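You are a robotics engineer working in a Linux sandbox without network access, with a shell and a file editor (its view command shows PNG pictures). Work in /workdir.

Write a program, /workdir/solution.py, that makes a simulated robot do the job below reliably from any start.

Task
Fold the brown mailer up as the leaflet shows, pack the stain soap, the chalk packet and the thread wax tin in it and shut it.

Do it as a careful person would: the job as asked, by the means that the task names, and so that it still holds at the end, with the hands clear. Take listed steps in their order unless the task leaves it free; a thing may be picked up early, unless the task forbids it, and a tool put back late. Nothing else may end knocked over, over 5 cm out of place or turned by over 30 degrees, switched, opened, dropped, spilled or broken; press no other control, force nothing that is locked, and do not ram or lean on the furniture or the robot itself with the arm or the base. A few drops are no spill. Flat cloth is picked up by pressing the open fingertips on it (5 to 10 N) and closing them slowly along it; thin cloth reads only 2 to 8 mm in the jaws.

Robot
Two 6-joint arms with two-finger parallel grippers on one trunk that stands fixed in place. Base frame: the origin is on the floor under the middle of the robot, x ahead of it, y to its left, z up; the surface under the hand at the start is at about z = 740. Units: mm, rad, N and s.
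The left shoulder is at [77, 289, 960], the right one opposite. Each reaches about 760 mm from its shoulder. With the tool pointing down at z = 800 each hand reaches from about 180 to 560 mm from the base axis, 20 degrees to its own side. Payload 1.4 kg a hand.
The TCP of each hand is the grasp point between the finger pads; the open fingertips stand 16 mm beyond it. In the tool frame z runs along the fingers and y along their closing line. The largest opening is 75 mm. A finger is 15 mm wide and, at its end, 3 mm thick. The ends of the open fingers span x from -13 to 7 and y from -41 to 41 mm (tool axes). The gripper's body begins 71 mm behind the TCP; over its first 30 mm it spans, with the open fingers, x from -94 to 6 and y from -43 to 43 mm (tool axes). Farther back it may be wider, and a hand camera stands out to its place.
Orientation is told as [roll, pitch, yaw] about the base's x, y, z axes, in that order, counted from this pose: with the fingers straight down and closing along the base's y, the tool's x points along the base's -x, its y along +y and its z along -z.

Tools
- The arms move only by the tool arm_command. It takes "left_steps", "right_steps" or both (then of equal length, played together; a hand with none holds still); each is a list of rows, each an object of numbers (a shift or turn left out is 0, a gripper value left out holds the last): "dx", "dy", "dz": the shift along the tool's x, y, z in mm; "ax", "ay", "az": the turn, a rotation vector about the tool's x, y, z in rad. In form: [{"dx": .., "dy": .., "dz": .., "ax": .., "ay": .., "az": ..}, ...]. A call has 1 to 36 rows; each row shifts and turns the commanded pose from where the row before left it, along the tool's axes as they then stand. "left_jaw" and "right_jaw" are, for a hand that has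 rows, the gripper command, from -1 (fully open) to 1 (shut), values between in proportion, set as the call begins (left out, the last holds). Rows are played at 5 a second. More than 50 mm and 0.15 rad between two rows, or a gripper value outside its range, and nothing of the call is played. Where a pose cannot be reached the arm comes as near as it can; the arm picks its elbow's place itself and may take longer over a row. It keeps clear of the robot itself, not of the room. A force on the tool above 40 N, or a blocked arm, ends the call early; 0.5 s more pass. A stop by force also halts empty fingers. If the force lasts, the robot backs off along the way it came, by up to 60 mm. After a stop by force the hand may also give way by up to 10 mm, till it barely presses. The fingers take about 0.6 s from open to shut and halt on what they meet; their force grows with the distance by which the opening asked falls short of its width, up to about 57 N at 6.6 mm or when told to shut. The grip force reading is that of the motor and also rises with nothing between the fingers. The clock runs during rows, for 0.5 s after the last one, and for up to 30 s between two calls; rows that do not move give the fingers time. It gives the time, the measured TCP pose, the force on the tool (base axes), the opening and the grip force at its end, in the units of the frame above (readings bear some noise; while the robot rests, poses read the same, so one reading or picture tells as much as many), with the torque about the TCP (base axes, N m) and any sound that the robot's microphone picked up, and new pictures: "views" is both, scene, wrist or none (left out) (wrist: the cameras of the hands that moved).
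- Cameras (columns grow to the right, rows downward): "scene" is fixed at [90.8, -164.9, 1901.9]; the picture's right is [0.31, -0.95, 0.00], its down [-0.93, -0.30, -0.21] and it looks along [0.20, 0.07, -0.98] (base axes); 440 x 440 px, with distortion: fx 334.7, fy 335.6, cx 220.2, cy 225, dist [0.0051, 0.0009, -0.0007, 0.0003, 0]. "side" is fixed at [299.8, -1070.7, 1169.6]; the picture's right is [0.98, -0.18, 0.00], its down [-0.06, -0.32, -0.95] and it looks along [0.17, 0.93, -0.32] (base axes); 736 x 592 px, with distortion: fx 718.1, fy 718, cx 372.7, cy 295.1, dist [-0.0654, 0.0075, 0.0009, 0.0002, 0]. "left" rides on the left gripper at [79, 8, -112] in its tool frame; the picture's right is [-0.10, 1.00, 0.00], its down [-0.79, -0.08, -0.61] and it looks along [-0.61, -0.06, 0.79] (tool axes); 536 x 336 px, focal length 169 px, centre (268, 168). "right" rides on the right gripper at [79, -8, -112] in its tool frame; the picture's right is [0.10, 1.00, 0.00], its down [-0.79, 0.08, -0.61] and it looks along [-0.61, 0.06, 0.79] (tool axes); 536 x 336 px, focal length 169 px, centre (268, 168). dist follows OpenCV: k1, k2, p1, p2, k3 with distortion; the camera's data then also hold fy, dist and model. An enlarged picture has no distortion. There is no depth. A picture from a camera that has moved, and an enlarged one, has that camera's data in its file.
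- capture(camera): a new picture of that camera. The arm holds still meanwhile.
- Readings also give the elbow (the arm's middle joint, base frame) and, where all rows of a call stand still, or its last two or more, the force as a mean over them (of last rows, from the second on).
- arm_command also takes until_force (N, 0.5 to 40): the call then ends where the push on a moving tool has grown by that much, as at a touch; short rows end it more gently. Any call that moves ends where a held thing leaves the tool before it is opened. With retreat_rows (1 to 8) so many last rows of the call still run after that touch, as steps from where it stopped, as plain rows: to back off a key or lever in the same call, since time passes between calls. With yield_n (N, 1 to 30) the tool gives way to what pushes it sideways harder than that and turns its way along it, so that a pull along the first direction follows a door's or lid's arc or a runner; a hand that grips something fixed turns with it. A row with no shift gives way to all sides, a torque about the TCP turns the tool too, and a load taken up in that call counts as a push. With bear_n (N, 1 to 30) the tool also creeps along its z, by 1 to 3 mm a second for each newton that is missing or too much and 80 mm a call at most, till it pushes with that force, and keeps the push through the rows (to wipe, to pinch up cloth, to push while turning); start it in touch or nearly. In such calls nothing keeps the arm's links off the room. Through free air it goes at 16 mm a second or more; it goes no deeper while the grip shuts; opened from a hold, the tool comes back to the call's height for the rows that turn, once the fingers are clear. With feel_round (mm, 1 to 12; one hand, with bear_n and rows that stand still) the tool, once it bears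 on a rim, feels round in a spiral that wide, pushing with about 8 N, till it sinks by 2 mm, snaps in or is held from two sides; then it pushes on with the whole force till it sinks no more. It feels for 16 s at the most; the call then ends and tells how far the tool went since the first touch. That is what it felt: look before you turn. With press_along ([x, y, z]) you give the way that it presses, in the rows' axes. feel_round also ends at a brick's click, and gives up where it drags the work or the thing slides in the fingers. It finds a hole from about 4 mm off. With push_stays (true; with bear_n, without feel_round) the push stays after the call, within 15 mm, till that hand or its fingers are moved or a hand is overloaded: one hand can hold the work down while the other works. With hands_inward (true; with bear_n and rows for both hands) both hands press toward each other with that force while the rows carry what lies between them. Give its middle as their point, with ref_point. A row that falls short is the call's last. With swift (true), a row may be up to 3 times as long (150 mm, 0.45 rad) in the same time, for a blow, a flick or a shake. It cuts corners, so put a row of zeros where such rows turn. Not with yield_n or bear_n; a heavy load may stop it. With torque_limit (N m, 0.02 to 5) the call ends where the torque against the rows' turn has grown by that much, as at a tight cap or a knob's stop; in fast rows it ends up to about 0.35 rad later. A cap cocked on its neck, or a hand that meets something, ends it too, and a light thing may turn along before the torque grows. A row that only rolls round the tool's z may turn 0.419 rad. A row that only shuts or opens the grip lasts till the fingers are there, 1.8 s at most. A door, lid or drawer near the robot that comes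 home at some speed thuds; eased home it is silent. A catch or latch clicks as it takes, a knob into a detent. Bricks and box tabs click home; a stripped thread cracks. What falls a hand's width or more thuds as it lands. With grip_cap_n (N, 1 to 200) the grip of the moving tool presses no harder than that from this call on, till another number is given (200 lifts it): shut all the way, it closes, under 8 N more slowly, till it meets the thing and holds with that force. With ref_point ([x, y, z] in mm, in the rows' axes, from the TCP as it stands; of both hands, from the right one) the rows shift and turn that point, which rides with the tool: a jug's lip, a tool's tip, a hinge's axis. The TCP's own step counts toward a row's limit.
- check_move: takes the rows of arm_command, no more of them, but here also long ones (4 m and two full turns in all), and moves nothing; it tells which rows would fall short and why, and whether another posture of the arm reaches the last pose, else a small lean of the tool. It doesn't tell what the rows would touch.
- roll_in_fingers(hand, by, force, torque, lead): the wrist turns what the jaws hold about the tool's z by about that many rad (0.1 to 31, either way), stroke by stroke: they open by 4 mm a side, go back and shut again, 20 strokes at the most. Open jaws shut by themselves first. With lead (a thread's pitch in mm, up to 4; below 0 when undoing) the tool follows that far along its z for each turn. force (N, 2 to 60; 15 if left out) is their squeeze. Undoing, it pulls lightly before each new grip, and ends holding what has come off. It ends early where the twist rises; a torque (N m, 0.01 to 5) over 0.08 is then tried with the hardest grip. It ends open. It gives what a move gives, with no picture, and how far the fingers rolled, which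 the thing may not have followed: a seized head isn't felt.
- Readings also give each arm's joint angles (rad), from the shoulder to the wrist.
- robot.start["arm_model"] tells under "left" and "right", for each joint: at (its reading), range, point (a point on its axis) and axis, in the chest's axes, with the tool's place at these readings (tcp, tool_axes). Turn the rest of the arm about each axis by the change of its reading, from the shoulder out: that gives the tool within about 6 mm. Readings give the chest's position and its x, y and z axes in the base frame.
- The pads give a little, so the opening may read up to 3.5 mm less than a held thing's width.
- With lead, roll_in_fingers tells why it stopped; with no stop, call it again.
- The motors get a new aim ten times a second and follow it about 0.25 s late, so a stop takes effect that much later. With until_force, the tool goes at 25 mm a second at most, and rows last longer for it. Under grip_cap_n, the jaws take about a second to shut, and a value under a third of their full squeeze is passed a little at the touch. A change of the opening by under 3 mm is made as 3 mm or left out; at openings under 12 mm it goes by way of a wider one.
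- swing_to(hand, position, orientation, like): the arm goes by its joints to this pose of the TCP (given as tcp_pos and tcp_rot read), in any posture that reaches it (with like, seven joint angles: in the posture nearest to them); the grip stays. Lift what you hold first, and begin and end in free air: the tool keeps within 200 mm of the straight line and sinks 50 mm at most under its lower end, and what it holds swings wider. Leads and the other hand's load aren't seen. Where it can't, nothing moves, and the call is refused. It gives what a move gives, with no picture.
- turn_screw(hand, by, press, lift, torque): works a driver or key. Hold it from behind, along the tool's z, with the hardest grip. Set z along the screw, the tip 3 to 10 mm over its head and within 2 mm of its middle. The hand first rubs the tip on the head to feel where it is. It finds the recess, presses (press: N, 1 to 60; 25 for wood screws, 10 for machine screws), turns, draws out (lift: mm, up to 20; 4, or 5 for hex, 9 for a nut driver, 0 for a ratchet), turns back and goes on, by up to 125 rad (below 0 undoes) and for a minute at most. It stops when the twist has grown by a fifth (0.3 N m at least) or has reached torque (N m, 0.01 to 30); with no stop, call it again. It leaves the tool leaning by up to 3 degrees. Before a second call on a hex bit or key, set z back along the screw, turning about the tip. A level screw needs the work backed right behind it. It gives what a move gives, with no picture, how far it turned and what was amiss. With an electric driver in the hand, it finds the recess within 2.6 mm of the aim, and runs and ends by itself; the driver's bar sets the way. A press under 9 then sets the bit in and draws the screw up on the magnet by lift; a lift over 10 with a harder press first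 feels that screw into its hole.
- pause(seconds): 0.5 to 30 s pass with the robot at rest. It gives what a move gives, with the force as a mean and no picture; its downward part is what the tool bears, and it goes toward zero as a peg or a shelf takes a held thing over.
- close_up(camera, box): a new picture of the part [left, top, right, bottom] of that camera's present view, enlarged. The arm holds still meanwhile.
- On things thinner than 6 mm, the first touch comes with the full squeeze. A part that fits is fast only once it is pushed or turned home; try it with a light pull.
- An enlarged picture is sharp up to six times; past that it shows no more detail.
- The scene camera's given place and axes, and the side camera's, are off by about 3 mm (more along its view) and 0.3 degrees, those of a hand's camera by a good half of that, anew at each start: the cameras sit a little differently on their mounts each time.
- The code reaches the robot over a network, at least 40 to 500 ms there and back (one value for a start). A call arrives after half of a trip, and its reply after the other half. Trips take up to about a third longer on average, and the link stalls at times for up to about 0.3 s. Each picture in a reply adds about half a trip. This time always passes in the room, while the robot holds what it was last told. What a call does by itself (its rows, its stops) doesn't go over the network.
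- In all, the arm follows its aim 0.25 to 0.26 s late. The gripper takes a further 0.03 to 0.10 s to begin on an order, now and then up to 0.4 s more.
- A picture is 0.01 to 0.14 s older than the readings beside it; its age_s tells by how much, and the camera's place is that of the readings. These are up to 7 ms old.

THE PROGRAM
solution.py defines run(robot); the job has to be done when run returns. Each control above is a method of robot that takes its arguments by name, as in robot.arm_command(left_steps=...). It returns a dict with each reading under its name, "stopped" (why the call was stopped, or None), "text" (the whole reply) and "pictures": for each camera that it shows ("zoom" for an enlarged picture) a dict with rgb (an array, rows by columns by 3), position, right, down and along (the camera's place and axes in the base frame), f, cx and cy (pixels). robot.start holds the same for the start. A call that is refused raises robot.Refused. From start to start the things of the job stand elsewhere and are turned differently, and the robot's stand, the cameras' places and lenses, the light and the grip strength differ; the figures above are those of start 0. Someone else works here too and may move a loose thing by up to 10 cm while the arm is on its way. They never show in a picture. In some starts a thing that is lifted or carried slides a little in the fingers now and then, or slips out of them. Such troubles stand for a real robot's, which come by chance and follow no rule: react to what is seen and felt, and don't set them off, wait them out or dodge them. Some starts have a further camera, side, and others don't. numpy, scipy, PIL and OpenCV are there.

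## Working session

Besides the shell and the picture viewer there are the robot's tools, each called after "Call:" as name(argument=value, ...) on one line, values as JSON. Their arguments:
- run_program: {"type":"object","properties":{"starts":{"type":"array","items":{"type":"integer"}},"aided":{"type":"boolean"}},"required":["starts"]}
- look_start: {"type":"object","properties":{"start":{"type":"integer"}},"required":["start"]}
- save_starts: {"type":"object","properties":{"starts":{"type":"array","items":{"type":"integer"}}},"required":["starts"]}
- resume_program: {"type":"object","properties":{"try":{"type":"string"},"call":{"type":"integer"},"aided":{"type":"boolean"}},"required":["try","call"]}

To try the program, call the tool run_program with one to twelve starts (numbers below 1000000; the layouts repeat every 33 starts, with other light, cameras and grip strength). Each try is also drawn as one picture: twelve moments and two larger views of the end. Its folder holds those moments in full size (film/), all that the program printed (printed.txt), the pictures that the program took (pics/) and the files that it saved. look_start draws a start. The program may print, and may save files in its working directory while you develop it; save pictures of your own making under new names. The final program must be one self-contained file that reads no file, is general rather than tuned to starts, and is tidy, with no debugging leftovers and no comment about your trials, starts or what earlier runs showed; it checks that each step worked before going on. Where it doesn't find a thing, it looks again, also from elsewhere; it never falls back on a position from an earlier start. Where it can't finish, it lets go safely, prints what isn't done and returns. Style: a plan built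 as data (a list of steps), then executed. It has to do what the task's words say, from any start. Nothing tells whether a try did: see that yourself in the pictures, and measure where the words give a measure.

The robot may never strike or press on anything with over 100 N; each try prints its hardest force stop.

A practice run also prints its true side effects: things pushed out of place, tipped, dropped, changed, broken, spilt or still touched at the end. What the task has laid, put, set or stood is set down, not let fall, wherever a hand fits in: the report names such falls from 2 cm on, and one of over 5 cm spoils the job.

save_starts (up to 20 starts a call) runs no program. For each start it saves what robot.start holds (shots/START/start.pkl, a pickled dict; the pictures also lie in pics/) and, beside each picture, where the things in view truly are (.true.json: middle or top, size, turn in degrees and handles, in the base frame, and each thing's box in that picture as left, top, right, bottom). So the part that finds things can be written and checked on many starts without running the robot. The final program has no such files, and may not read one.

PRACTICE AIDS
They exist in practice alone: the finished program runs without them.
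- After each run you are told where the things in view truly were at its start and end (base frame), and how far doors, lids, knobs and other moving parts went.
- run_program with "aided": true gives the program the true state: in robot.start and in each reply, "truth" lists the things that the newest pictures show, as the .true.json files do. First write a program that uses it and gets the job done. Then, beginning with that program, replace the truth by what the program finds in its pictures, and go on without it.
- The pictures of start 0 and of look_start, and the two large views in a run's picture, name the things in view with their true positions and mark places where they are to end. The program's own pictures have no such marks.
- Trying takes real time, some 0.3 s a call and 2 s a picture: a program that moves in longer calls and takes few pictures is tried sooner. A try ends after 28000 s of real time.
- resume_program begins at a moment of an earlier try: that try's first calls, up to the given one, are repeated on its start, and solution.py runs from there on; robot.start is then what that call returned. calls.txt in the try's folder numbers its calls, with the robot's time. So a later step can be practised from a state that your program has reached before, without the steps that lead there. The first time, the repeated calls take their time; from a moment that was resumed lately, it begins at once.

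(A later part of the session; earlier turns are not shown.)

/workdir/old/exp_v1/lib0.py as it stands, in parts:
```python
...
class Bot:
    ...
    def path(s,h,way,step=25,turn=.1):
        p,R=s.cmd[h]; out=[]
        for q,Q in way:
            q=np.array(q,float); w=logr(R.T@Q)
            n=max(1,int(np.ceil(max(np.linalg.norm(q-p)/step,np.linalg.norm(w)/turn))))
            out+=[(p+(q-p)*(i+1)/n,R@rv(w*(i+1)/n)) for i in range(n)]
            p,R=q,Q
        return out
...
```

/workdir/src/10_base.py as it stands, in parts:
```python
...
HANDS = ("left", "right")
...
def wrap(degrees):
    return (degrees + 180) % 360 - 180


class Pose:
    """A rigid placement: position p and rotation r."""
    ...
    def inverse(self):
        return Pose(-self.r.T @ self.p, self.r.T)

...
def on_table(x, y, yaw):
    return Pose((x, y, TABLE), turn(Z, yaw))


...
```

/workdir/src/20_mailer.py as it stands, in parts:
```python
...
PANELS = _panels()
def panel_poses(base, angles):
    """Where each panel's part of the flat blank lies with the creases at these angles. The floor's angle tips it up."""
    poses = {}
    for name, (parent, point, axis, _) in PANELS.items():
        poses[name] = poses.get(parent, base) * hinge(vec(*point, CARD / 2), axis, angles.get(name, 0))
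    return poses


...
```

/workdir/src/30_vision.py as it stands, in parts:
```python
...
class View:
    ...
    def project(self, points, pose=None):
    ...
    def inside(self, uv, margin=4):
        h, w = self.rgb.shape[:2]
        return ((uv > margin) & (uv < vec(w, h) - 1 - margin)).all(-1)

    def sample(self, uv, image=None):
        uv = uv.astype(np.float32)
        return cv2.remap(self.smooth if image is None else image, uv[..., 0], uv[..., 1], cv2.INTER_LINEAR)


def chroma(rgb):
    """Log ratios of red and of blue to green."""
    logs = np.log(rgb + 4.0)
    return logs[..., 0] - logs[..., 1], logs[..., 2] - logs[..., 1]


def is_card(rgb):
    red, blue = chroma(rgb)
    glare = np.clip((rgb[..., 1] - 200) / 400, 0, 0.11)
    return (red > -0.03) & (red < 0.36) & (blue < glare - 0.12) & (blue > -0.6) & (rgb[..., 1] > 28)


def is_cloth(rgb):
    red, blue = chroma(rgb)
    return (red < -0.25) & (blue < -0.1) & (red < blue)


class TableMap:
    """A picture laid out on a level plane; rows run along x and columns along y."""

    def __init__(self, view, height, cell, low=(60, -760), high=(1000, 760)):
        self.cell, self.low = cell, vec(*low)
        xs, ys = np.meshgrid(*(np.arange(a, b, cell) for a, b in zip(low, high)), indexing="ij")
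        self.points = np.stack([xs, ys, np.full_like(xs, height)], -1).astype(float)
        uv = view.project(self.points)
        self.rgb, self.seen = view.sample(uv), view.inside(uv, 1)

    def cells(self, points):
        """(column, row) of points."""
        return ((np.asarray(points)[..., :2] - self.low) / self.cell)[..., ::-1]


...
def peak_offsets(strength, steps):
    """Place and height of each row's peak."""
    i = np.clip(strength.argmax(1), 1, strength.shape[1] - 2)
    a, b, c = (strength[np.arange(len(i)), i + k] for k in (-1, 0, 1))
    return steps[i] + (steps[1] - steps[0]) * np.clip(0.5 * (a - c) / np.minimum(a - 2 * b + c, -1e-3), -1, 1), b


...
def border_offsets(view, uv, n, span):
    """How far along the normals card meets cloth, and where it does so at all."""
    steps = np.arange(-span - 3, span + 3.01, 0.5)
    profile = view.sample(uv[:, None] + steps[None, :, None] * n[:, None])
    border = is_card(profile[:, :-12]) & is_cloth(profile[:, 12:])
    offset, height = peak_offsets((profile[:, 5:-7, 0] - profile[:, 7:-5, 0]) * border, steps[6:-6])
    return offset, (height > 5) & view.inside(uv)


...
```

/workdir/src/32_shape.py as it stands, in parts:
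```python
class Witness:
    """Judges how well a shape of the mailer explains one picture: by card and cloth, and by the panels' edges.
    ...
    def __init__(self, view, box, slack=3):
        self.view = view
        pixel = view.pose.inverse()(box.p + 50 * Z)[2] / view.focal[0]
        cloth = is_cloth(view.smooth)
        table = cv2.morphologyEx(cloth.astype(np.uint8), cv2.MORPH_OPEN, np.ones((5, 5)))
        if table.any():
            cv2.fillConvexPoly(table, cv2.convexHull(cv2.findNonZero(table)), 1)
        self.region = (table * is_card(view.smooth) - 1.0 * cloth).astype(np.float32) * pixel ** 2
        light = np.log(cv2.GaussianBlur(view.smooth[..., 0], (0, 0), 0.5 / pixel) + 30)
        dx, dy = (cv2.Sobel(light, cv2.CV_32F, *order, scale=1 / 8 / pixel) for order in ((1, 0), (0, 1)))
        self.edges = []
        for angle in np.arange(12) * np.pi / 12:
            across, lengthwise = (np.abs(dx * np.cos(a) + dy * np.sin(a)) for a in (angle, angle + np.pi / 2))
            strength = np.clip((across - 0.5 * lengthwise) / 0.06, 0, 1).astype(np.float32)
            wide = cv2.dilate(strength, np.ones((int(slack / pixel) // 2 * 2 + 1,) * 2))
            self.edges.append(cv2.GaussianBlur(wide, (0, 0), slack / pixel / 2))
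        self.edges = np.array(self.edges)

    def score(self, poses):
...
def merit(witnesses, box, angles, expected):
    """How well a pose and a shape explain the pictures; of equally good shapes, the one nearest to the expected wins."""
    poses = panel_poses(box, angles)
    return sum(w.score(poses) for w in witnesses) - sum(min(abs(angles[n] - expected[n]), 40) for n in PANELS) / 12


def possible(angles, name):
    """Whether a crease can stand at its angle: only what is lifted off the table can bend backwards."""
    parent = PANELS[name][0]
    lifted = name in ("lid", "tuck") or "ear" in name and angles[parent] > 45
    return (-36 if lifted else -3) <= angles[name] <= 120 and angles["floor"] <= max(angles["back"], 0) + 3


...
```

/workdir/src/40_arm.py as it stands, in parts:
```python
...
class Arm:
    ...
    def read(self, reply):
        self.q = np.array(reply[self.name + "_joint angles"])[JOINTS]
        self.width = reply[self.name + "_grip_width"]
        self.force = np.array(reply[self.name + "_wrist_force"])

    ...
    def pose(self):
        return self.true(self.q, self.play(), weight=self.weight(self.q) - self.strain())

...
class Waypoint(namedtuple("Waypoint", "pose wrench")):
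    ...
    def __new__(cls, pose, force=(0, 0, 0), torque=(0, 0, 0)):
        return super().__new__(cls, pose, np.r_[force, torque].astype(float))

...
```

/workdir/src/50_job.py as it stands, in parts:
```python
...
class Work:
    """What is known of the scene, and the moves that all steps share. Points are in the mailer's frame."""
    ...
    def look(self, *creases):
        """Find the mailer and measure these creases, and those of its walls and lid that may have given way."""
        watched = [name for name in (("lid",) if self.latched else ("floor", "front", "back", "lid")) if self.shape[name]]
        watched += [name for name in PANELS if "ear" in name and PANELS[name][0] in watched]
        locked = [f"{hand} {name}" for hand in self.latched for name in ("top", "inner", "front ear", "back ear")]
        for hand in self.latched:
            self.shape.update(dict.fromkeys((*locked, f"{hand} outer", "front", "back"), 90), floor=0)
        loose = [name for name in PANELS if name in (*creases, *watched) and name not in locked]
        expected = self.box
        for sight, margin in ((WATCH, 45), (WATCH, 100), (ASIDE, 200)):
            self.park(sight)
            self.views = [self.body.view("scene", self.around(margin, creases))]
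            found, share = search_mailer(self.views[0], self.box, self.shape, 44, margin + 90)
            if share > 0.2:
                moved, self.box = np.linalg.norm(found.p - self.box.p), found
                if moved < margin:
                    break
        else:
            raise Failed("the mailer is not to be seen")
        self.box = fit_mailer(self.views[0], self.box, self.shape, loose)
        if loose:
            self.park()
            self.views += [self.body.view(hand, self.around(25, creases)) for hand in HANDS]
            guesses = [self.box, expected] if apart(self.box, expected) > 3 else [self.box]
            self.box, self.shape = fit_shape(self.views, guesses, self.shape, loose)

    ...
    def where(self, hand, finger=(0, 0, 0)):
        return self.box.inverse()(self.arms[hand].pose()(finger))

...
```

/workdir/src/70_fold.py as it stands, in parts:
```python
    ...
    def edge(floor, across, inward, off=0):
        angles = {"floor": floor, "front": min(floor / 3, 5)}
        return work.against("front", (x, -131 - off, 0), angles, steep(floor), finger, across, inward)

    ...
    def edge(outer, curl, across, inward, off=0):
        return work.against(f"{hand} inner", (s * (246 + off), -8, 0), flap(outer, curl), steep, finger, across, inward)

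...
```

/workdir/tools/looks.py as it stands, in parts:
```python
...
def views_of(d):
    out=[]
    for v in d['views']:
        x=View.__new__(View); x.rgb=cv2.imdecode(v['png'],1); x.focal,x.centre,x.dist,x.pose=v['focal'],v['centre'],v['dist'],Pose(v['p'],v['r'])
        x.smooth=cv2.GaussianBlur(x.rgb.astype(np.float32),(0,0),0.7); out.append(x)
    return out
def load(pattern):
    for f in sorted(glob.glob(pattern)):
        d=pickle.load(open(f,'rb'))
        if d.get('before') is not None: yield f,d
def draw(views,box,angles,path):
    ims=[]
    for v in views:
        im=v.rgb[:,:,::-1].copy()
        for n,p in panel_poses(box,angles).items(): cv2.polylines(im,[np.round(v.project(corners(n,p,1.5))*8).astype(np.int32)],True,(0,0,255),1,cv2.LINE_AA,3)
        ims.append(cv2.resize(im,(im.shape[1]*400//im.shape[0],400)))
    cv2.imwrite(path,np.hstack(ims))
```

View /workdir/v/a.png

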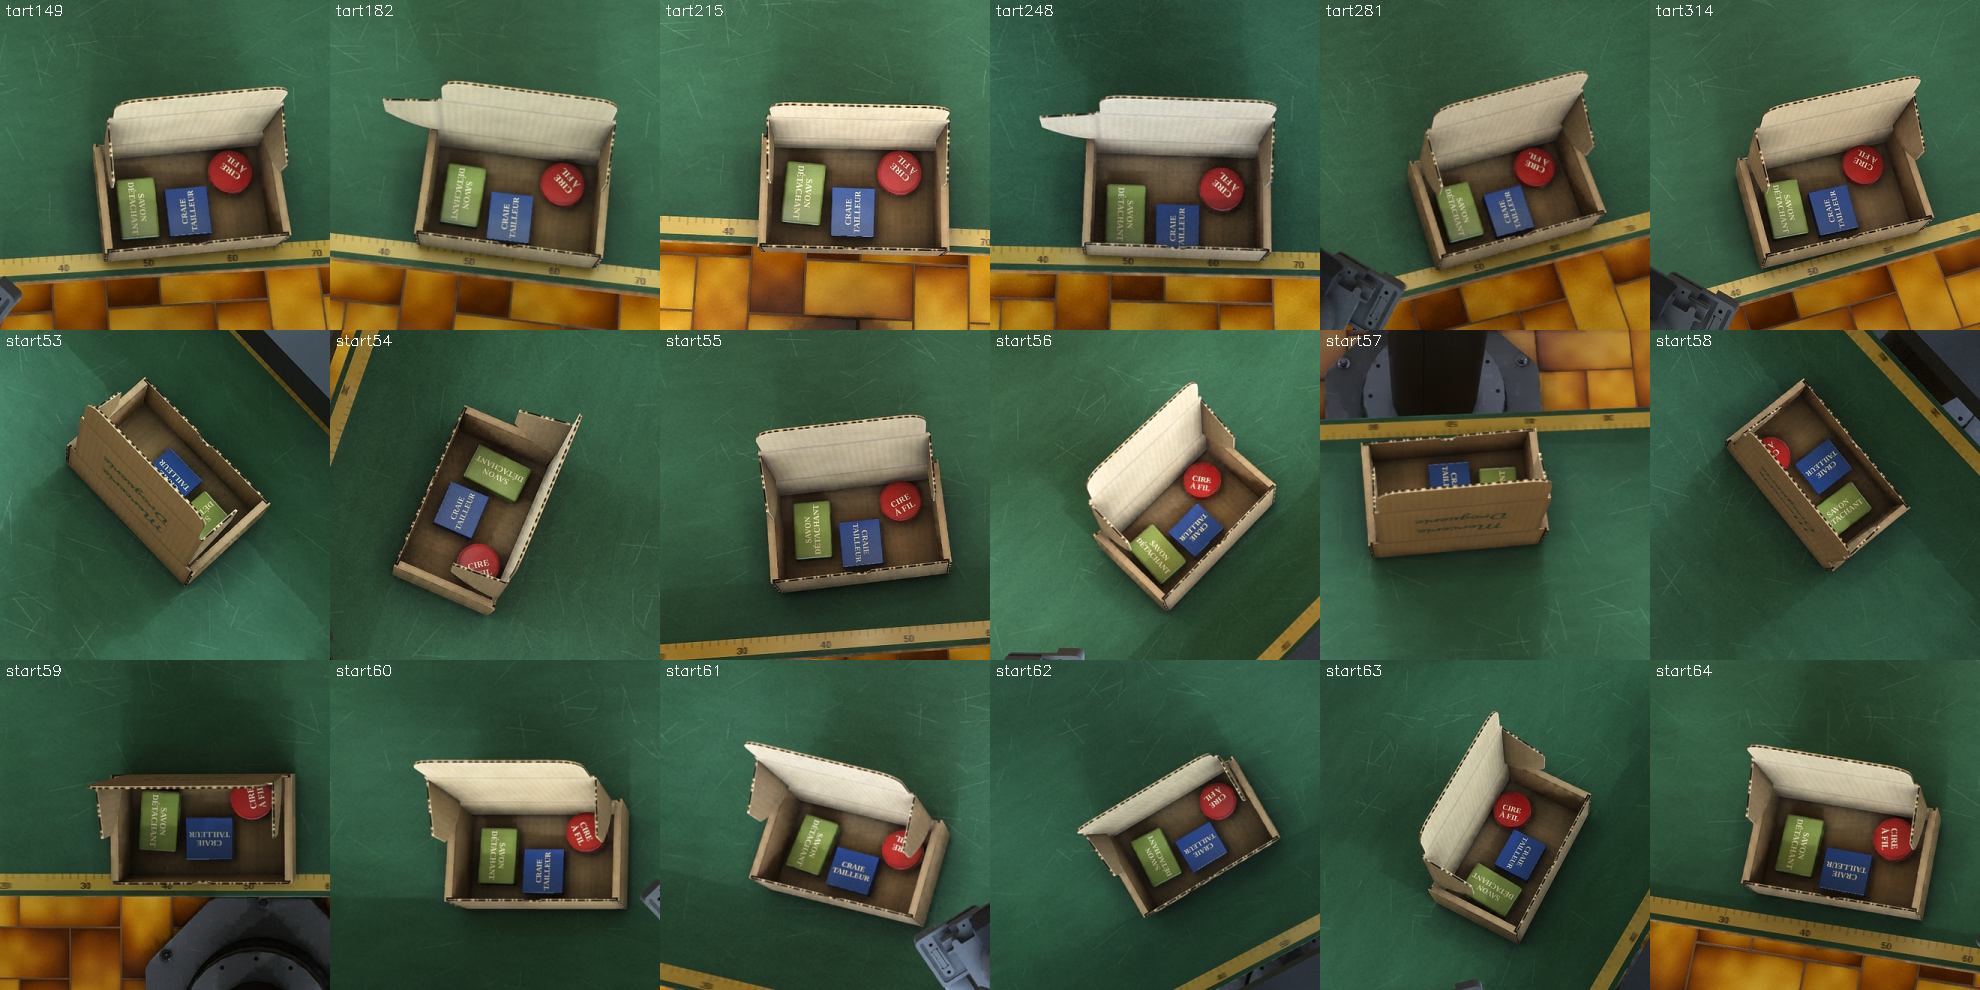

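```bash
cd /workdir && cat tools/looks.py tools/off.py; cat > tools/tape2.py <<'E'
import sys; sys.path.insert(0,'/workdir/tools')
from looks import *
np.set_printoptions(precision=2,suppress=True,linewidth=250)
for R in sorted(glob.glob('runs/146_*'))+['runs/143_start59','runs/143_start57','runs/143_start64']:
    ds=[pickle.load(open(f,'rb')) for f in sorted(glob.glob(R+'/look_*.pkl'))]
    d=[d for d in ds if d['tag'].startswith('fold_wing_l')][0]
    v=views_of(d)[0]; m=d['truth']['brown mailer']; box=on_table(*m['centre'][:2],m['yaw'])
    ys=np.arange(-45,-100,-2.5)
    P=box(np.array([[(x,y,0) for x in range(-60,61,10)] for y in ys]).reshape(-1,3))
    rgb=np.median(v.sample(v.project(P).reshape(len(ys),-1,2)),1)
    r,b=chroma(rgb); print(R,v.rgb.shape, 'px mm',v.pose.inverse()(box.p)[2]/v.focal[0]); print(' G',' '.join('%5d'%x for x in rgb[:,1])); print(' r',' '.join('%5.2f'%x for x in r)); print(' b',' '.join('%5.2f'%x for x in b))
E
python3 tools/tape2.py
```

```text
import sys,time; sys.path.insert(0,'/workdir/tools')
import off; from off import *
def views_of(d):
    out=[]
    for v in d['views']:
        x=View.__new__(View); x.rgb=cv2.imdecode(v['png'],1); x.focal,x.centre,x.dist,x.pose=v['focal'],v['centre'],v['dist'],Pose(v['p'],v['r'])
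        x.smooth=cv2.GaussianBlur(x.rgb.astype(np.float32),(0,0),0.7); out.append(x)
    return out
def load(pattern):
    for f in sorted(glob.glob(pattern)):
        d=pickle.load(open(f,'rb'))
        if d.get('before') is not None: yield f,d
def draw(views,box,angles,path):
    ims=[]
    for v in views:
        im=v.rgb[:,:,::-1].copy()
        for n,p in panel_poses(box,angles).items(): cv2.polylines(im,[np.round(v.project(corners(n,p,1.5))*8).astype(np.int32)],True,(0,0,255),1,cv2.LINE_AA,3)
        ims.append(cv2.resize(im,(im.shape[1]*400//im.shape[0],400)))
    cv2.imwrite(path,np.hstack(ims))
import glob,pickle,sys
for _f in sorted(glob.glob('/workdir/src/[1-9]*.py')): exec(compile(open(_f).read(),_f,'exec'))
np.set_printoptions(precision=1,suppress=True,linewidth=200)
def log(*a): print(*a)
def start(n): return pickle.load(open(f'/workdir/shots/{n}/start.pkl','rb'))
runs/146_start149 (440, 440, 3) px mm 0.9002953153798388
 G    76    84   131   124   121   108    68    77    90    99    99    62    54    57    89   108   105   104   103   102    99    96
 r  0.16  0.14  0.09  0.09  0.10  0.11  0.16  0.15  0.15  0.14  0.13 -0.14 -0.48 -0.47  0.09  0.21  0.40  0.41  0.42  0.42  0.43  0.44
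 b -0.31 -0.34 -0.22 -0.23 -0.23 -0.26 -0.75 -0.78 -0.71 -0.64 -0.56 -0.39 -0.32 -0.29 -0.38 -0.98 -1.68 -2.30 -2.32 -2.30 -2.45 -2.45
runs/146_start182 (440, 440, 3) px mm 0.8902890812911666
 G    91   112   127   119   110    98    80    70    84    98   111   118   119    62    62    67    93    88    59    57    52    54
 r  0.10  0.09  0.08  0.09  0.10  0.09  0.11  0.14  0.14  0.12  0.11  0.11  0.08 -0.23 -0.47 -0.43  0.20  0.29  0.58  0.60  0.65  0.60
 b -0.30 -0.25 -0.24 -0.26 -0.25 -0.25 -0.33 -0.78 -0.75 -0.65 -0.57 -0.53 -0.47 -0.33 -0.27 -0.29 -0.39 -0.64 -1.37 -1.83 -2.00 -1.96
runs/146_start215 (440, 440, 3) px mm 0.8818230063711041
 G    56    53    50   101   113   125   100    68    71    72    69   103   111   111   116   117   119   119   122   124   121   119
 r  0.21  0.21  0.25  0.14  0.15  0.15  0.23  0.39  0.35  0.33  0.42  0.43  0.41  0.40  0.38  0.38  0.38  0.39  0.35  0.34  0.36  0.38
 b -0.39 -0.42 -0.41 -0.22 -0.25 -0.22 -0.30 -1.77 -2.03 -0.80 -0.90 -1.59 -1.78 -1.63 -1.44 -1.33 -1.31 -1.27 -1.34 -1.25 -1.23 -1.23
runs/146_start248 (440, 440, 3) px mm 0.891324898499531
 G    58    63    90   139   135   126   114    91    66    76    86    88    49    50    63   111   103   104   104   101    97    94
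 r -0.09 -0.04  0.16  0.06  0.07  0.09  0.09  0.10  0.14  0.15  0.14  0.08 -0.41 -0.53 -0.22  0.19  0.36  0.38  0.39  0.41  0.44  0.46
 b -0.07  0.05 -0.18 -0.14 -0.16 -0.16 -0.16 -0.26 -0.70 -0.66 -0.61 -0.48 -0.22 -0.21 -0.20 -0.34 -1.12 -1.96 -2.10 -2.17 -2.36 -2.13
runs/146_start281 (440, 440, 3) px mm 0.9636960679282938
 G    81    97   117   109   101    90    73    58    70    80    85    90    95    60    52    54    73    80    69    69    73    72
 r  0.13  0.13  0.13  0.14  0.13  0.15  0.16  0.21  0.19  0.20  0.19  0.19  0.14 -0.05 -0.45 -0.44  0.11  0.38  0.50  0.61  0.61  0.60
 b -0.25 -0.29 -0.28 -0.26 -0.26 -0.24 -0.39 -0.87 -0.86 -0.80 -0.79 -0.73 -0.69 -0.45 -0.36 -0.35 -0.42 -0.61 -1.49 -2.16 -2.40 -2.42
runs/146_start314 (440, 440, 3) px mm 0.9562385384350068
 G    42    57    80   125   118   110    99    86    42    80    90   102   111   118   124   127    99    64    64    79    91    86
 r  0.22  0.21  0.16  0.12  0.15  0.15  0.16  0.09  0.10  0.18  0.19  0.18  0.18  0.17  0.16  0.15  0.04 -0.44 -0.42 -0.09  0.30  0.44
 b -0.37 -0.35 -0.26 -0.27 -0.29 -0.29 -0.30 -0.26 -0.49 -0.75 -0.74 -0.67 -0.60 -0.54 -0.50 -0.45 -0.40 -0.32 -0.29 -0.32 -0.51 -1.29
runs/143_start59 (440, 440, 3) px mm 0.9131634153256418
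 G    32    32    30    29    25    24    27    34    42    74    72    82    88    77    49    50    68    52    54    52    50    49
 r  0.19  0.18  0.22  0.17  0.20  0.18  0.28  0.27  0.28  0.17  0.16  0.16  0.17  0.02 -0.45 -0.49 -0.17  0.01  0.04  0.06  0.06  0.07
 b -0.41 -0.42 -0.40 -0.42 -0.38 -0.39 -0.50 -0.54 -0.52 -0.31 -0.63 -0.78 -0.78 -0.63 -0.38 -0.32 -0.35 -0.72 -0.78 -0.98 -0.63 -0.33
runs/143_start57 (440, 440, 3) px mm 0.9337595141902042
 G    59    55    53    51    51    52    43    39    34    30    20    25    31    37    45    52    57    60    64    92    63    90
 r  0.16  0.07 -0.08  0.08  0.12  0.07  0.25  0.26  0.24  0.24  0.27  0.27  0.28  0.28  0.28  0.29  0.29  0.28  0.28  0.17  0.18  0.19
 b -0.04 -0.10 -0.39 -0.37 -0.40 -0.45 -0.40 -0.41 -0.38 -0.36 -0.46 -0.43 -0.45 -0.48 -0.49 -0.51 -0.53 -0.52 -0.51 -0.31 -0.51 -0.83
runs/143_start64 (440, 440, 3) px mm 0.9175197857780173
 G    27    56    78   120   110    99    41    32    34    36    38    38    39    39    40    52    87    86    89    89    92    94
 r  0.26  0.22  0.16  0.12  0.12  0.10 -0.10 -0.44 -0.46 -0.46 -0.45 -0.47 -0.48 -0.47 -0.46 -0.03  0.20  0.21  0.22  0.23  0.23  0.23
 b -0.50 -0.47 -0.38 -0.25 -0.23 -0.21 -0.31 -0.32 -0.33 -0.34 -0.34 -0.36 -0.38 -0.38 -0.40 -0.65 -0.74 -0.78 -0.81 -0.83 -0.84 -0.85
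```

```bash
cd /workdir && cat > tools/evallook.py <<'E'
import sys,time,re; sys.path.insert(0,'/workdir/tools')
from looks import *
import off
from multiprocessing import Pool
cv2.setNumThreads(1)
class B:
    def __init__(s,views): s.v=dict(zip(('scene','left','right'),views))
    def view(s,c,*a): return s.v[c]
def job(f):
    d=pickle.load(open(f,'rb')); views=views_of(d); p,yaw,exp,cre=d['before']
    w=Work.__new__(Work); w.body=B(views); w.park=lambda *a,**k:None; w.box=on_table(*p[:2],yaw); w.shape=dict(exp)
    w.latched={h for h in HANDS if d['angles'].get(h+' inner',exp[h+' inner'])>80 and (exp[h+' outer']>45)}
    t=time.process_time()
    try: w.look(*cre)
    except (Failed,KeyError) as e: return f,d['tag'],None
    m=d['truth']['brown mailer']
    e=lambda b,s:np.r_[(b*panel_poses(Pose(),s)['floor']).p[:2]-m['centre'][:2],wrap(b.yaw-m['yaw'])]
    old=e(on_table(*d['box'][0][:2],d['box'][1]),d['shape'])
    A={n:(d['shape'][n]-a,w.shape[n]-a) for n,a in d['angles'].items() if n in cre or n in('lid','front','back')}
    return f,d['tag'],(old,e(w.box,w.shape),A,time.process_time()-t)
if __name__=='__main__':
    fs=[]
    for pat in sys.argv[2:]:
        last=None
        for f,d in load(f'runs/{pat}/look_*.pkl'):
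            m=d['truth'].get('brown mailer')
            if not m or not re.match(sys.argv[1],d['tag']): continue
            key=(f.split('/')[1],tuple(np.round(m['centre'][:2])),d['before'][3],tuple(np.round(d['before'][0][:2]/4)))
            if key!=last: fs.append(f)
            last=key
    print(len(fs),flush=True); t=time.time()
    with Pool(2) as P: R=P.map(job,fs,1)
    runs={}
    for f,tag,o in R:
        if o is None: print('fail',f,tag)
        else: runs.setdefault(f.split('/')[1],[]).append((f,tag,o))
    EO,EN=[],[]
    for r,L in runs.items():
        z=np.median([o[1] for _,_,o in L],0)
        eo=np.array([o[0]-z for _,_,o in L]); en=np.array([o[1]-z for _,_,o in L]); EO+=list(eo); EN+=list(en)
        print(r,len(L),'zero',z,'old max',np.abs(eo).max(0),'new max',np.abs(en).max(0))
        for (f,tag,o),a,b in zip(L,eo,en):
            bad={n:(round(v[0]),round(v[1])) for n,v in o[2].items() if abs(v[1])>7}
            if np.abs(b[:2]).max()>2.5 or abs(b[2])>1.2 or bad: print('    ',f[-8:-4],tag,a,b,bad)
    for nm,E in (('old',EO),('new',EN)): E=np.abs(E); print(nm,E.mean(0).round(2).tolist(),'>2.5:',(E[:,:2].max(1)>2.5).sum(),'>5:',(E[:,:2].max(1)>5).sum())
    print(time.time()-t)
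E
python3 - <<'E'
import re
p='src/30_vision.py'; s=open(p).read()
s=s.replace('''class TableMap:''','''def is_tape(rgb):
    """The yellow measuring tape along the table's front edge."""
    red, blue = chroma(rgb)
    return (red > 0) & (red < 0.3) & (blue < -0.6) & (blue > -1.05)


class TableMap:''')
s=s.replace('''    """How far along the normals card meets cloth, and where it does so at all."""
    steps = np.arange(-span - 3, span + 3.01, 0.5)
    profile = view.sample(uv[:, None] + steps[None, :, None] * n[:, None])
    border = is_card(profile[:, :-12]) & is_cloth(profile[:, 12:])
    offset, height = peak_offsets((profile[:, 5:-7, 0] - profile[:, 7:-5, 0]) * border, steps[6:-6])
    return offset, (height > 5) & view.inside(uv)
''','''    """How far along the normals card meets cloth or tape, and where it does so at all.

    The tape's outer edge looks much like such a border, but has only a narrow strip of cloth beyond it.
    """
    steps = np.arange(-span, span + 0.01, 0.5)

    def at(pixels):
        return view.sample(uv[:, None] + (steps + pixels)[None, :, None] * n[:, None])

    to_cloth = (at(-0.5) - at(0.5))[..., 0] * is_cloth(at(3)) * is_cloth(at(11))
    to_tape = 100 * (chroma(at(-0.5))[1] - chroma(at(0.5))[1]) * is_tape(at(2)) * is_tape(at(3.5))
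    offset, height = peak_offsets((to_cloth + to_tape) * is_card(at(-3)), steps)
    return offset, (height > 5) & view.inside(uv)
''')
open(p,'w').write(s)
E
timeout 560 python3 tools/evallook.py 'fold_ears|roll|pack|clear_l|fold_w|shut' 146_start149 146_start182 146_start215 146_start248
```

```text
82
146_start149 20 zero [ 3.6  0.2 -0.2] old max [11.7  0.8  0.4] new max [2.7 0.8 0.5]
     0303 fold_ears_r [ 0.3  0.  -0.4] [ 0.2  0.1 -0.4] {'right front ear': (-92, -93), 'front': (-16, -16)}
     0452 roll_side_r [ 3.  -0.1  0.4] [ 2.7 -0.   0.4] {}
146_start182 17 zero [ 1.5 -8.8 -0.4] old max [22.7  0.6  0.6] new max [3.4 1.  0.7]
     0410 fold_ears_r [ 0.  -0.   0.6] [0.  0.  0.6] {'right front ear': (19, 19)}
     0840 fold_wing_l [ 0.3 -0.2  0.4] [-3.4 -0.1  0.4] {}
146_start215 21 zero [ 1.3 -3.3 -0.2] old max [9.2 1.  1.4] new max [6.3 0.5 0.5]
     0643 fold_wing_l [-2.   0.4  0.3] [-6.3  0.3  0.3] {}
146_start248 24 zero [-1.   1.9 -0.2] old max [23.3  1.7  4.5] new max [1.4 1.3 0.6]
     0463 roll_side_l [-17.6   1.6  -4.5] [ 1.4 -0.1 -0.3] {'left front ear': (-92, -92)}
     0495 roll_side_l [-17.8   1.7  -4.3] [1.3 0.  0.3] {'left front ear': (-91, -92)}
     0527 roll_side_l [-9.3  0.5 -2.6] [-0.5 -0.8 -0.5] {'left front ear': (-92, -92)}
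old [4.8, 0.35, 0.46] >2.5: 25 >5: 23
new [0.7, 0.29, 0.25] >2.5: 3 >5: 1
129.5022406578064
```

```bash
cd /workdir && python3 - <<'E'
p='src/30_vision.py'; s=open(p).read()
s=s.replace('''    to_cloth = (at(-0.5) - at(0.5))[..., 0] * is_cloth(at(3)) * is_cloth(at(11))
''','''    sure = np.where(is_cloth(at(11)), 1, 0.4 * (chroma(at(-3))[1] > -0.35))
    to_cloth = (at(-0.5) - at(0.5))[..., 0] * is_cloth(at(3)) * sure
''')
open(p,'w').write(s)
p='src/32_shape.py'; s=open(p).read()
s=s.replace("cv2.MORPH_OPEN, np.ones((5, 5)))","cv2.MORPH_OPEN, np.ones((int(13 / pixel),) * 2))")
open(p,'w').write(s)
E
timeout 570 python3 tools/evallook.py 'crease|fold|roll|pack|clear_l|shut' 146_start* 143_start59 143_start57 143_start64
```

```text
179
146_start149 24 zero [ 3.9  0.2 -0.1] old max [11.9  0.8  0.5] new max [1.3 0.8 0.5]
     0303 fold_ears_r [ 0.1  0.  -0.4] [ 0.   0.  -0.4] {'right front ear': (-92, -93), 'front': (-16, -16)}
146_start182 21 zero [ 1.5 -9.  -0.3] old max [22.7  0.9  0.6] new max [1.6 1.  0.5]
     0410 fold_ears_r [0.  0.2 0.5] [0.  0.2 0.5] {'right front ear': (19, 19)}
146_start215 25 zero [ 1.8 -3.3 -0.2] old max [9.7 1.9 1.4] new max [3.1 1.9 0.6]
     0643 fold_wing_l [-2.6  0.4  0.3] [-3.1  0.4  0.3] {}
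146_start248 28 zero [-0.9  1.9 -0.1] old max [23.4  1.6  4.5] new max [1.  1.2 0.7]
     0463 roll_side_l [-17.7   1.5  -4.5] [ 1.  -0.1 -0.4] {'left front ear': (-92, -92)}
     0495 roll_side_l [-17.9   1.6  -4.3] [0.8 0.1 0.2] {'left front ear': (-91, -92)}
     0527 roll_side_l [-9.4  0.5 -2.6] [-0.3 -0.7 -0.7] {'left front ear': (-92, -92)}
146_start281 14 zero [ 1.7 -1.5 -0.1] old max [0.9 3.2 0.9] new max [1.1 2.9 0.8]
     0241 fold_back [-0.9 -3.2  0.9] [-0.9 -2.9  0.8] {'lid': (3, 8)}
     0313 fold_ears_r [0.7 0.  0.3] [ 0.7 -0.   0.3] {'right front ear': (-1, -108), 'front': (1, -22)}
146_start314 22 zero [-1.2 -6.7 -0. ] old max [1.3 2.  0.5] new max [1.1 2.2 0.4]
     0364 fold_ears_l [ 0.1  0.2 -0.1] [ 0.1  0.2 -0.1] {'left front ear': (10, 12)}
143_start59 17 zero [1.7 1.4 0.3] old max [7.9 0.7 0.9] new max [7.8 1.3 0.9]
     0378 roll_side_r [ 7.9 -0.2 -0.9] [ 7.8  0.1 -0.9] {}
143_start57 14 zero [-7.4  0.2  0.6] old max [0.9 0.6 0.4] new max [0.9 0.7 0.5]
143_start64 14 zero [ 2.7 -6.6 -0.1] old max [0.5 0.9 0.6] new max [0.5 0.9 0.6]
old [2.52, 0.37, 0.33] >2.5: 27 >5: 24
new [0.56, 0.35, 0.23] >2.5: 3 >5: 1
376.3378429412842
```

```bash
cd /workdir && cat > tools/one2.py <<'E'
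import sys; sys.path.insert(0,'/workdir/tools')
from evallook import *
ims=[]
for f in sys.argv[1:]:
    d=pickle.load(open(f,'rb')); views=views_of(d); p,yaw,exp,cre=d['before']
    w=Work.__new__(Work); w.body=B(views); w.park=lambda *a,**k:None; w.box=on_table(*p[:2],yaw); w.shape=dict(exp)
    w.latched={h for h in HANDS if d['angles'].get(h+' inner',exp[h+' inner'])>80 and (exp[h+' outer']>45)}
    w.look(*cre); print(f,cre,w.latched); print('exp',{k:round(v) for k,v in exp.items() if v}); print('fit',{k:round(v) for k,v in w.shape.items() if v}); print('true',{k:round(v) for k,v in d['angles'].items() if abs(v)>1})
    W=[Witness(v,w.box) for v in views]
    true={**w.shape,**d['angles']}
    for nm,s in (('fit',w.shape),('true',true)): print(nm,[round(x.score(panel_poses(w.box,s)),1) for x in W],merit(W,w.box,s,exp))
    draw(views,w.box,w.shape,'v/b.png'); ims.append(cv2.imread('v/b.png'))
m=max(i.shape[1] for i in ims)
cv2.imwrite('v/a.png',np.vstack([np.pad(i,((0,0),(0,m-i.shape[1]),(0,0))) for i in ims]))
E
python3 tools/one2.py runs/146_start281/look_0313.pkl runs/146_start149/look_0303.pkl runs/143_start59/look_0378.pkl
```

```text
runs/146_start281/look_0313.pkl ('right back ear', 'right front ear') set()
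exp {'floor': 0, 'front': 85, 'back': 82, 'lid': 2, 'left front ear': 0, 'left back ear': -8, 'right front ear': 89, 'right back ear': 89}
fit {'floor': 0, 'front': 58, 'back': 71, 'lid': -2, 'left front ear': -4, 'left back ear': -10, 'right front ear': -22, 'right back ear': 92}
true {'right front ear': 86, 'right back ear': 91, 'back': 70, 'front': 80}
fit [np.float64(648.0), np.float64(574.6), np.float64(596.2)] 1811.1410857587114
true [np.float64(647.5), np.float64(588.2), np.float64(599.7)] 1832.8326591631653
runs/146_start149/look_0303.pkl ('right back ear', 'right front ear') set()
exp {'floor': 0, 'front': 84, 'back': 84, 'lid': 0, 'left front ear': -2, 'left back ear': -10, 'right front ear': 89, 'right back ear': 89}
fit {'floor': 0, 'front': 62, 'back': 72, 'left front ear': 0, 'left back ear': -8, 'right front ear': -4, 'right back ear': 89}
true {'right front ear': 88, 'right back ear': 89, 'back': 72, 'front': 78}
fit [np.float64(733.6), np.float64(559.9), np.float64(614.8)] 1901.8779079239864
true [np.float64(729.0), np.float64(579.5), np.float64(621.9)] 1928.2452073234574
runs/143_start59/look_0378.pkl ('right outer', 'right top', 'right inner', 'right back ear', 'right front ear') {'right'}
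exp {'front': 87, 'back': 87, 'left front ear': 90, 'left back ear': 90, 'right front ear': 92, 'right back ear': 88, 'right outer': 50, 'right top': 30, 'right inner': 45}
fit {'front': 90, 'back': 90, 'left front ear': 90, 'left back ear': 90, 'right front ear': 90, 'right back ear': 90, 'right outer': 91, 'right top': 90, 'right inner': 90}
true {'right top': 91, 'right front ear': 90, 'left front ear': 90, 'right outer': 90, 'right inner': 88, 'front': 88}
fit [np.float64(334.8), np.float64(421.4), np.float64(344.5)] 1089.9589508943518
true [np.float64(333.4), np.float64(423.5), np.float64(343.1)] 1089.3852062039907
```

View /workdir/v/a.png

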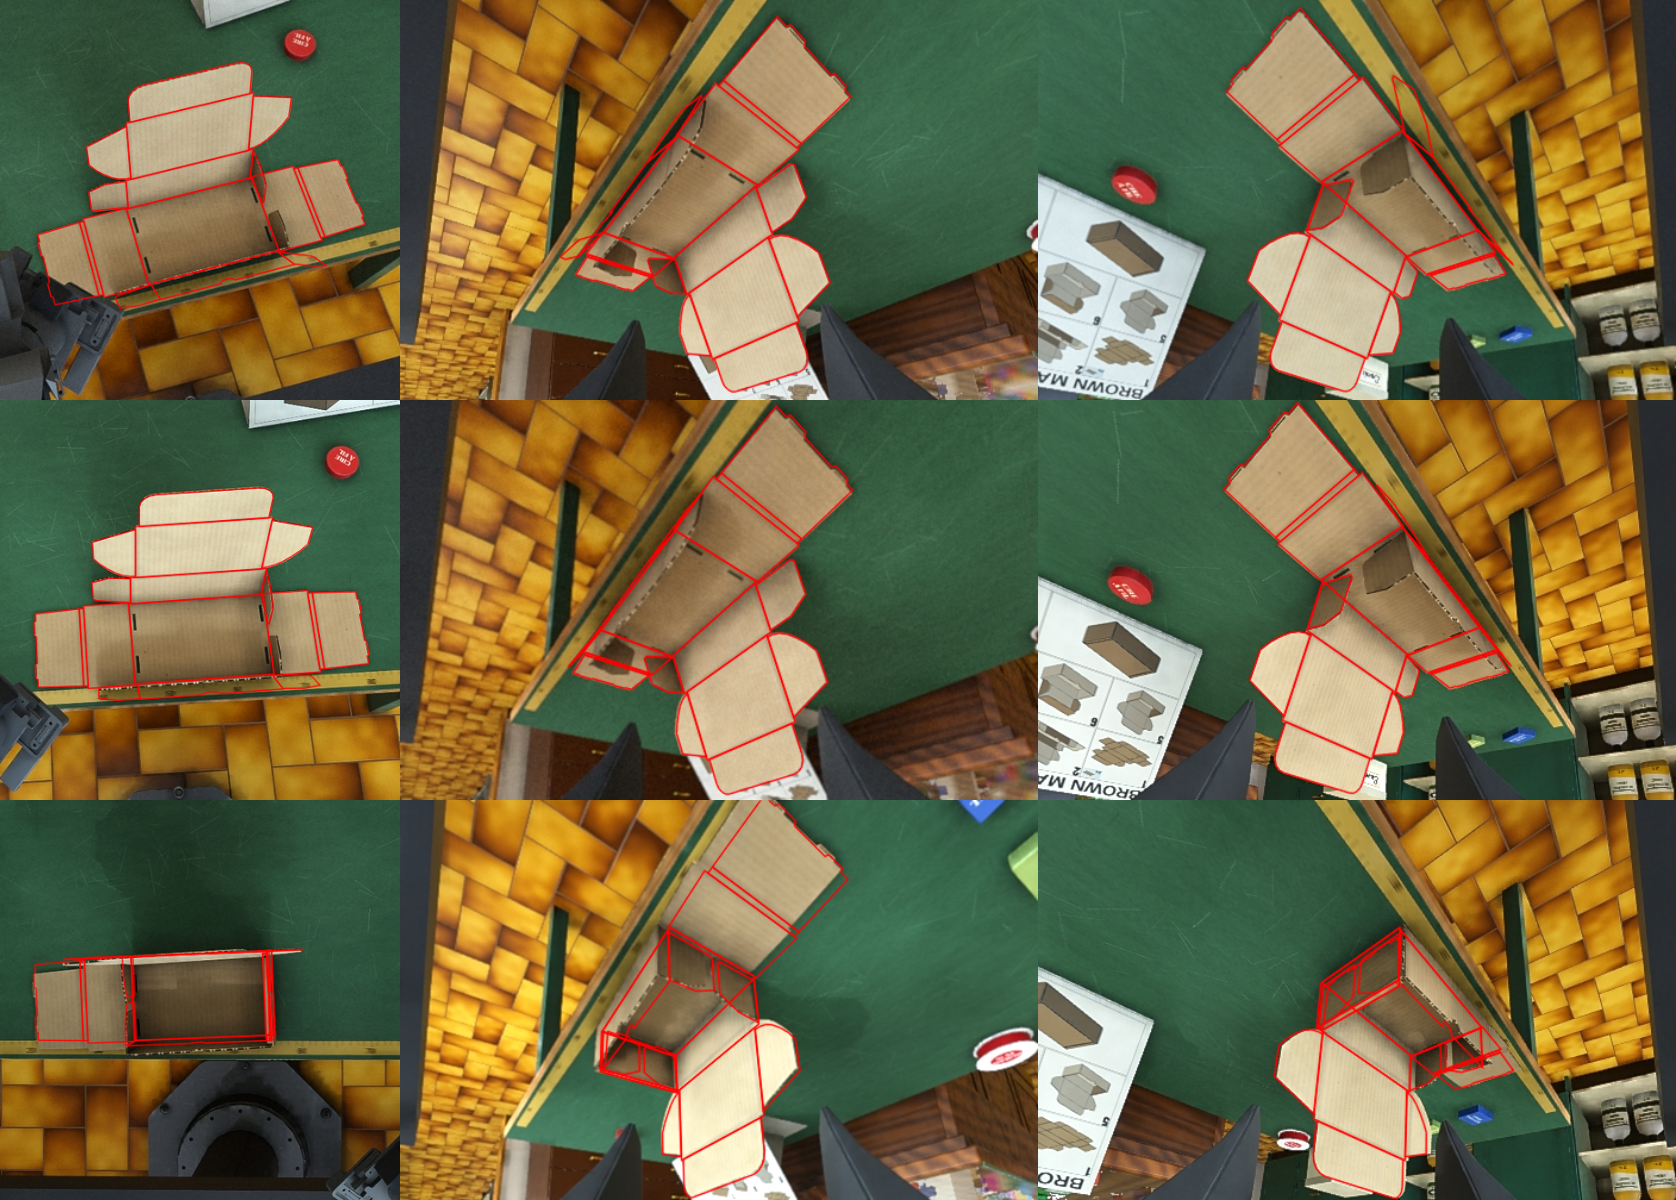

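```bash
cd /workdir && python3 - <<'E'
p='src/50_job.py'; s=open(p).read()
old='''        watched = [name for name in (("lid",) if self.latched else ("floor", "front", "back", "lid")) if self.shape[name]]
        watched += [name for name in PANELS if "ear" in name and PANELS[name][0] in watched]
'''
new='''        watched = [name for name in ("floor", "front", "back") if self.shape[name] and not self.latched]
        watched += [name for name in PANELS if "ear" in name and PANELS[name][0] in watched] + ["lid"] * (self.shape["back"] > 0)
'''
assert old in s
open(p,'w').write(s.replace(old,new))
E
cat > tools/one3.py <<'E'
import sys; sys.path.insert(0,'/workdir/tools')
from evallook import *
import off
_fc=off.fit_creases
def fc(W,box,angles,exp,loose):
    print('box',box.p,box.yaw,loose)
    print([(a,round(merit(W,box,{**angles,'front':a},exp))) for a in np.arange(50,95,2.5).tolist()])
    r=_fc(W,box,angles,exp,loose); print({k:round(v) for k,v in r.items() if v}); return r
off.fit_creases=fc
for f in sys.argv[1:]: print(job(f))
E
python3 tools/one3.py runs/146_start281/look_0313.pkl runs/146_start149/look_0303.pkl runs/143_start59/look_0378.pkl
```

```text
Traceback (most recent call last):
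  File "/workdir/tools/one3.py", line 10, in <module>
    for f in sys.argv[1:]: print(job(f))
                                 ~~~^^^
  File "/workdir/tools/evallook.py", line 14, in job
    try: w.look(*cre)
         ~~~~~~^^^^^^
  File "/workdir/src/50_job.py", line 136, in look
    watched += [name for name in PANELS if "ear" in name and PANELS[name][0] in watched] + ["lid"] * (self.shape["back"] > 0)
                                                                                           ~~~~~~~~^~~~~~~~~~~~~~~~~~~~~~~~~~
TypeError: can't multiply sequence by non-int of type 'numpy.bool'
```

```bash
cd /workdir && sed -i 's/+ \["lid"\] \* (self.shape\["back"\] > 0)/+ ["lid"] * bool(self.shape["back"])/' src/50_job.py && python3 tools/one3.py runs/146_start281/look_0313.pkl runs/146_start149/look_0303.pkl runs/143_start59/look_0378.pkl
```

```text
box [421.4  -2.5 740. ] -89.82511993756056 ['floor', 'front', 'back', 'lid', 'left front ear', 'left back ear', 'right front ear', 'right back ear']
[(50.0, 1378), (52.5, 1380), (55.0, 1389), (57.5, 1399), (60.0, 1397), (62.5, 1394), (65.0, 1403), (67.5, 1415), (70.0, 1428), (72.5, 1423), (75.0, 1415), (77.5, 1421), (80.0, 1434), (82.5, 1434), (85.0, 1412), (87.5, 1397), (90.0, 1392), (92.5, 1386)]
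{'floor': 0, 'front': 45, 'back': 68, 'lid': 2, 'left front ear': -1, 'left back ear': -8, 'right front ear': -3, 'right back ear': 92}
box [422.8  -0.7 740. ] -89.27538079289576 ['floor', 'front', 'back', 'lid', 'left front ear', 'left back ear', 'right front ear', 'right back ear']
[(50.0, 1381), (52.5, 1389), (55.0, 1398), (57.5, 1406), (60.0, 1401), (62.5, 1404), (65.0, 1409), (67.5, 1414), (70.0, 1427), (72.5, 1418), (75.0, 1413), (77.5, 1422), (80.0, 1421), (82.5, 1413), (85.0, 1396), (87.5, 1388), (90.0, 1382), (92.5, 1378)]
{'floor': 0, 'front': 58, 'back': 70, 'left front ear': -3, 'left back ear': -8, 'right front ear': -16, 'right back ear': 89}
box [421.4  -2.5 740. ] -89.80730831354889 ['floor', 'front', 'back', 'lid', 'left front ear', 'left back ear', 'right front ear', 'right back ear']
[(50.0, 1768), (52.5, 1769), (55.0, 1777), (57.5, 1783), (60.0, 1781), (62.5, 1774), (65.0, 1770), (67.5, 1773), (70.0, 1785), (72.5, 1777), (75.0, 1768), (77.5, 1772), (80.0, 1789), (82.5, 1790), (85.0, 1775), (87.5, 1762), (90.0, 1760), (92.5, 1759)]
{'floor': 0, 'front': 58, 'back': 71, 'lid': -2, 'left front ear': -4, 'left back ear': -10, 'right front ear': -22, 'right back ear': 92}
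('runs/146_start281/look_0313.pkl', 'fold_ears_r', (array([ 2.4, -1.5,  0.2]), array([ 2.4, -1.5,  0.2]), {'right front ear': (np.float64(-1.0999999999999943), np.float64(-108.1)), 'right back ear': (np.float64(-0.5999999999999943), np.float64(0.4000000000000057)), 'back': (np.float64(-1.0), np.float64(1.0)), 'front': (np.float64(1.0), np.float64(-22.5))}, 11.004117894))
box [416.9  -0.8 740. ] -89.50212309103381 ['floor', 'front', 'back', 'lid', 'left front ear', 'left back ear', 'right front ear', 'right back ear']
[(50.0, 1543), (52.5, 1531), (55.0, 1535), (57.5, 1547), (60.0, 1559), (62.5, 1562), (65.0, 1556), (67.5, 1552), (70.0, 1557), (72.5, 1561), (75.0, 1583), (77.5, 1589), (80.0, 1575), (82.5, 1552), (85.0, 1546), (87.5, 1535), (90.0, 1529), (92.5, 1527)]
{'floor': 0, 'front': 62, 'back': 72, 'left front ear': 0, 'left back ear': -8, 'right front ear': -4, 'right back ear': 89}
('runs/146_start149/look_0303.pkl', 'fold_ears_r', (array([ 3.9,  0.3, -0.5]), array([ 3.9,  0.3, -0.5]), {'right front ear': (np.float64(-92.2), np.float64(-92.7)), 'right back ear': (np.float64(-0.20000000000000284), np.float64(-0.20000000000000284)), 'back': (np.float64(0.5), np.float64(0.5)), 'front': (np.float64(-15.5), np.float64(-15.5))}, 3.9775253579999994))
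box [406.2  -2.7 740. ] -86.56171243205571 ['lid', 'right outer']
[(50.0, 1232), (52.5, 1238), (55.0, 1227), (57.5, 1224), (60.0, 1222), (62.5, 1225), (65.0, 1231), (67.5, 1230), (70.0, 1225), (72.5, 1227), (75.0, 1230), (77.5, 1235), (80.0, 1244), (82.5, 1259), (85.0, 1279), (87.5, 1299), (90.0, 1291), (92.5, 1260)]
{'front': 90, 'back': 90, 'lid': -4, 'left front ear': 90, 'left back ear': 90, 'right front ear': 90, 'right back ear': 90, 'right outer': 90, 'right top': 90, 'right inner': 90}
box [408.1   1.  740. ] -89.22370527483258 ['lid', 'right outer']
[(50.0, 1098), (52.5, 1092), (55.0, 1090), (57.5, 1073), (60.0, 1076), (62.5, 1077), (65.0, 1082), (67.5, 1082), (70.0, 1076), (72.5, 1076), (75.0, 1082), (77.5, 1086), (80.0, 1090), (82.5, 1101), (85.0, 1108), (87.5, 1110), (90.0, 1105), (92.5, 1092)]
{'front': 90, 'back': 90, 'lid': -4, 'left front ear': 90, 'left back ear': 90, 'right front ear': 90, 'right back ear': 90, 'right outer': 88, 'right top': 90, 'right inner': 90}
box [406.3  -2.4 740. ] -86.55143358646956 ['lid', 'right outer']
[(50.0, 1277), (52.5, 1282), (55.0, 1272), (57.5, 1270), (60.0, 1269), (62.5, 1273), (65.0, 1279), (67.5, 1277), (70.0, 1272), (72.5, 1272), (75.0, 1276), (77.5, 1280), (80.0, 1289), (82.5, 1304), (85.0, 1324), (87.5, 1345), (90.0, 1336), (92.5, 1306)]
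{'front': 90, 'back': 90, 'lid': -4, 'left front ear': 90, 'left back ear': 90, 'right front ear': 90, 'right back ear': 90, 'right outer': 90, 'right top': 90, 'right inner': 90}
('runs/143_start59/look_0378.pkl', 'roll_side_r', (array([ 9.6,  1.2, -0.7]), array([0.4, 1.7, 0.5]), {'right top': (-1.0, -1.0), 'right front ear': (0.5, 0.5), 'right outer': (np.float64(1.4000000000000057), np.float64(0.4000000000000057)), 'right inner': (1.5999999999999943, 1.5999999999999943), 'front': (np.float64(2.0), np.float64(2.0))}, 2.3698081230000003))
```

```bash
cd /workdir && cat > tools/one3.py <<'E'
import sys; sys.path.insert(0,'/workdir/tools')
from evallook import *
import off
def fc(witnesses, box, angles, expected, loose):
    turns = [{"floor": 1, "back": 1}] * ("floor" in loose) + [{name: 1} for name in loose]
    turns += [{PANELS[name][0]: 1, name: -1} for name in loose if PANELS[name][0] in loose]
    for steps in (np.arange(-120, 121, 5), np.arange(-15, 16, 2.5), np.arange(-3, 4)):
        for turning in turns:
            trials = [{**angles, **{n: angles[n] + step * sign for n, sign in turning.items()}} for step in steps]
            old=angles
            angles = max((t for t in trials if all(possible(t, n) for n in turning)),
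                         key=lambda t: merit(witnesses, box, t, expected), default=angles)
            if old!=angles and len(steps)>20: print(turning,{n:round(angles[n],1) for n in turning},round(merit(witnesses,box,angles,expected)),[round(w.score(panel_poses(box,angles))) for w in witnesses])
    print(round(merit(witnesses,box,angles,expected)))
    return angles
off.fit_creases=fc
for f in sys.argv[1:]: job(f); print()
E
python3 tools/one3.py runs/146_start281/look_0313.pkl runs/146_start149/look_0303.pkl
```

```text
{'floor': 1} {'floor': np.float64(14.5)} 1451 [565, 439, 448]
{'front': 1} {'front': np.float64(30.0)} 1540 [578, 489, 478]
{'right front ear': 1} {'right front ear': np.int64(4)} 1547 [579, 488, 488]
1804
{'floor': 1} {'floor': np.float64(14.5)} 1398 [545, 417, 437]
{'front': 1} {'front': np.float64(30.0)} 1481 [557, 463, 466]
{'right front ear': 1} {'right front ear': np.int64(-1)} 1490 [556, 464, 478]
1745
{'right front ear': 1} {'right front ear': np.float64(-25.5)} 1790 [645, 576, 577]
1811

{'floor': 1} {'floor': np.float64(10.5)} 1568 [633, 454, 481]
{'front': 1} {'front': np.float64(44.0)} 1656 [648, 500, 513]
{'right front ear': 1} {'right front ear': np.int64(-1)} 1663 [650, 498, 524]
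{'back': 1, 'lid': -1} {'back': np.float64(79.0), 'lid': np.float64(4.5)} 1667 [656, 492, 528]
1902
```

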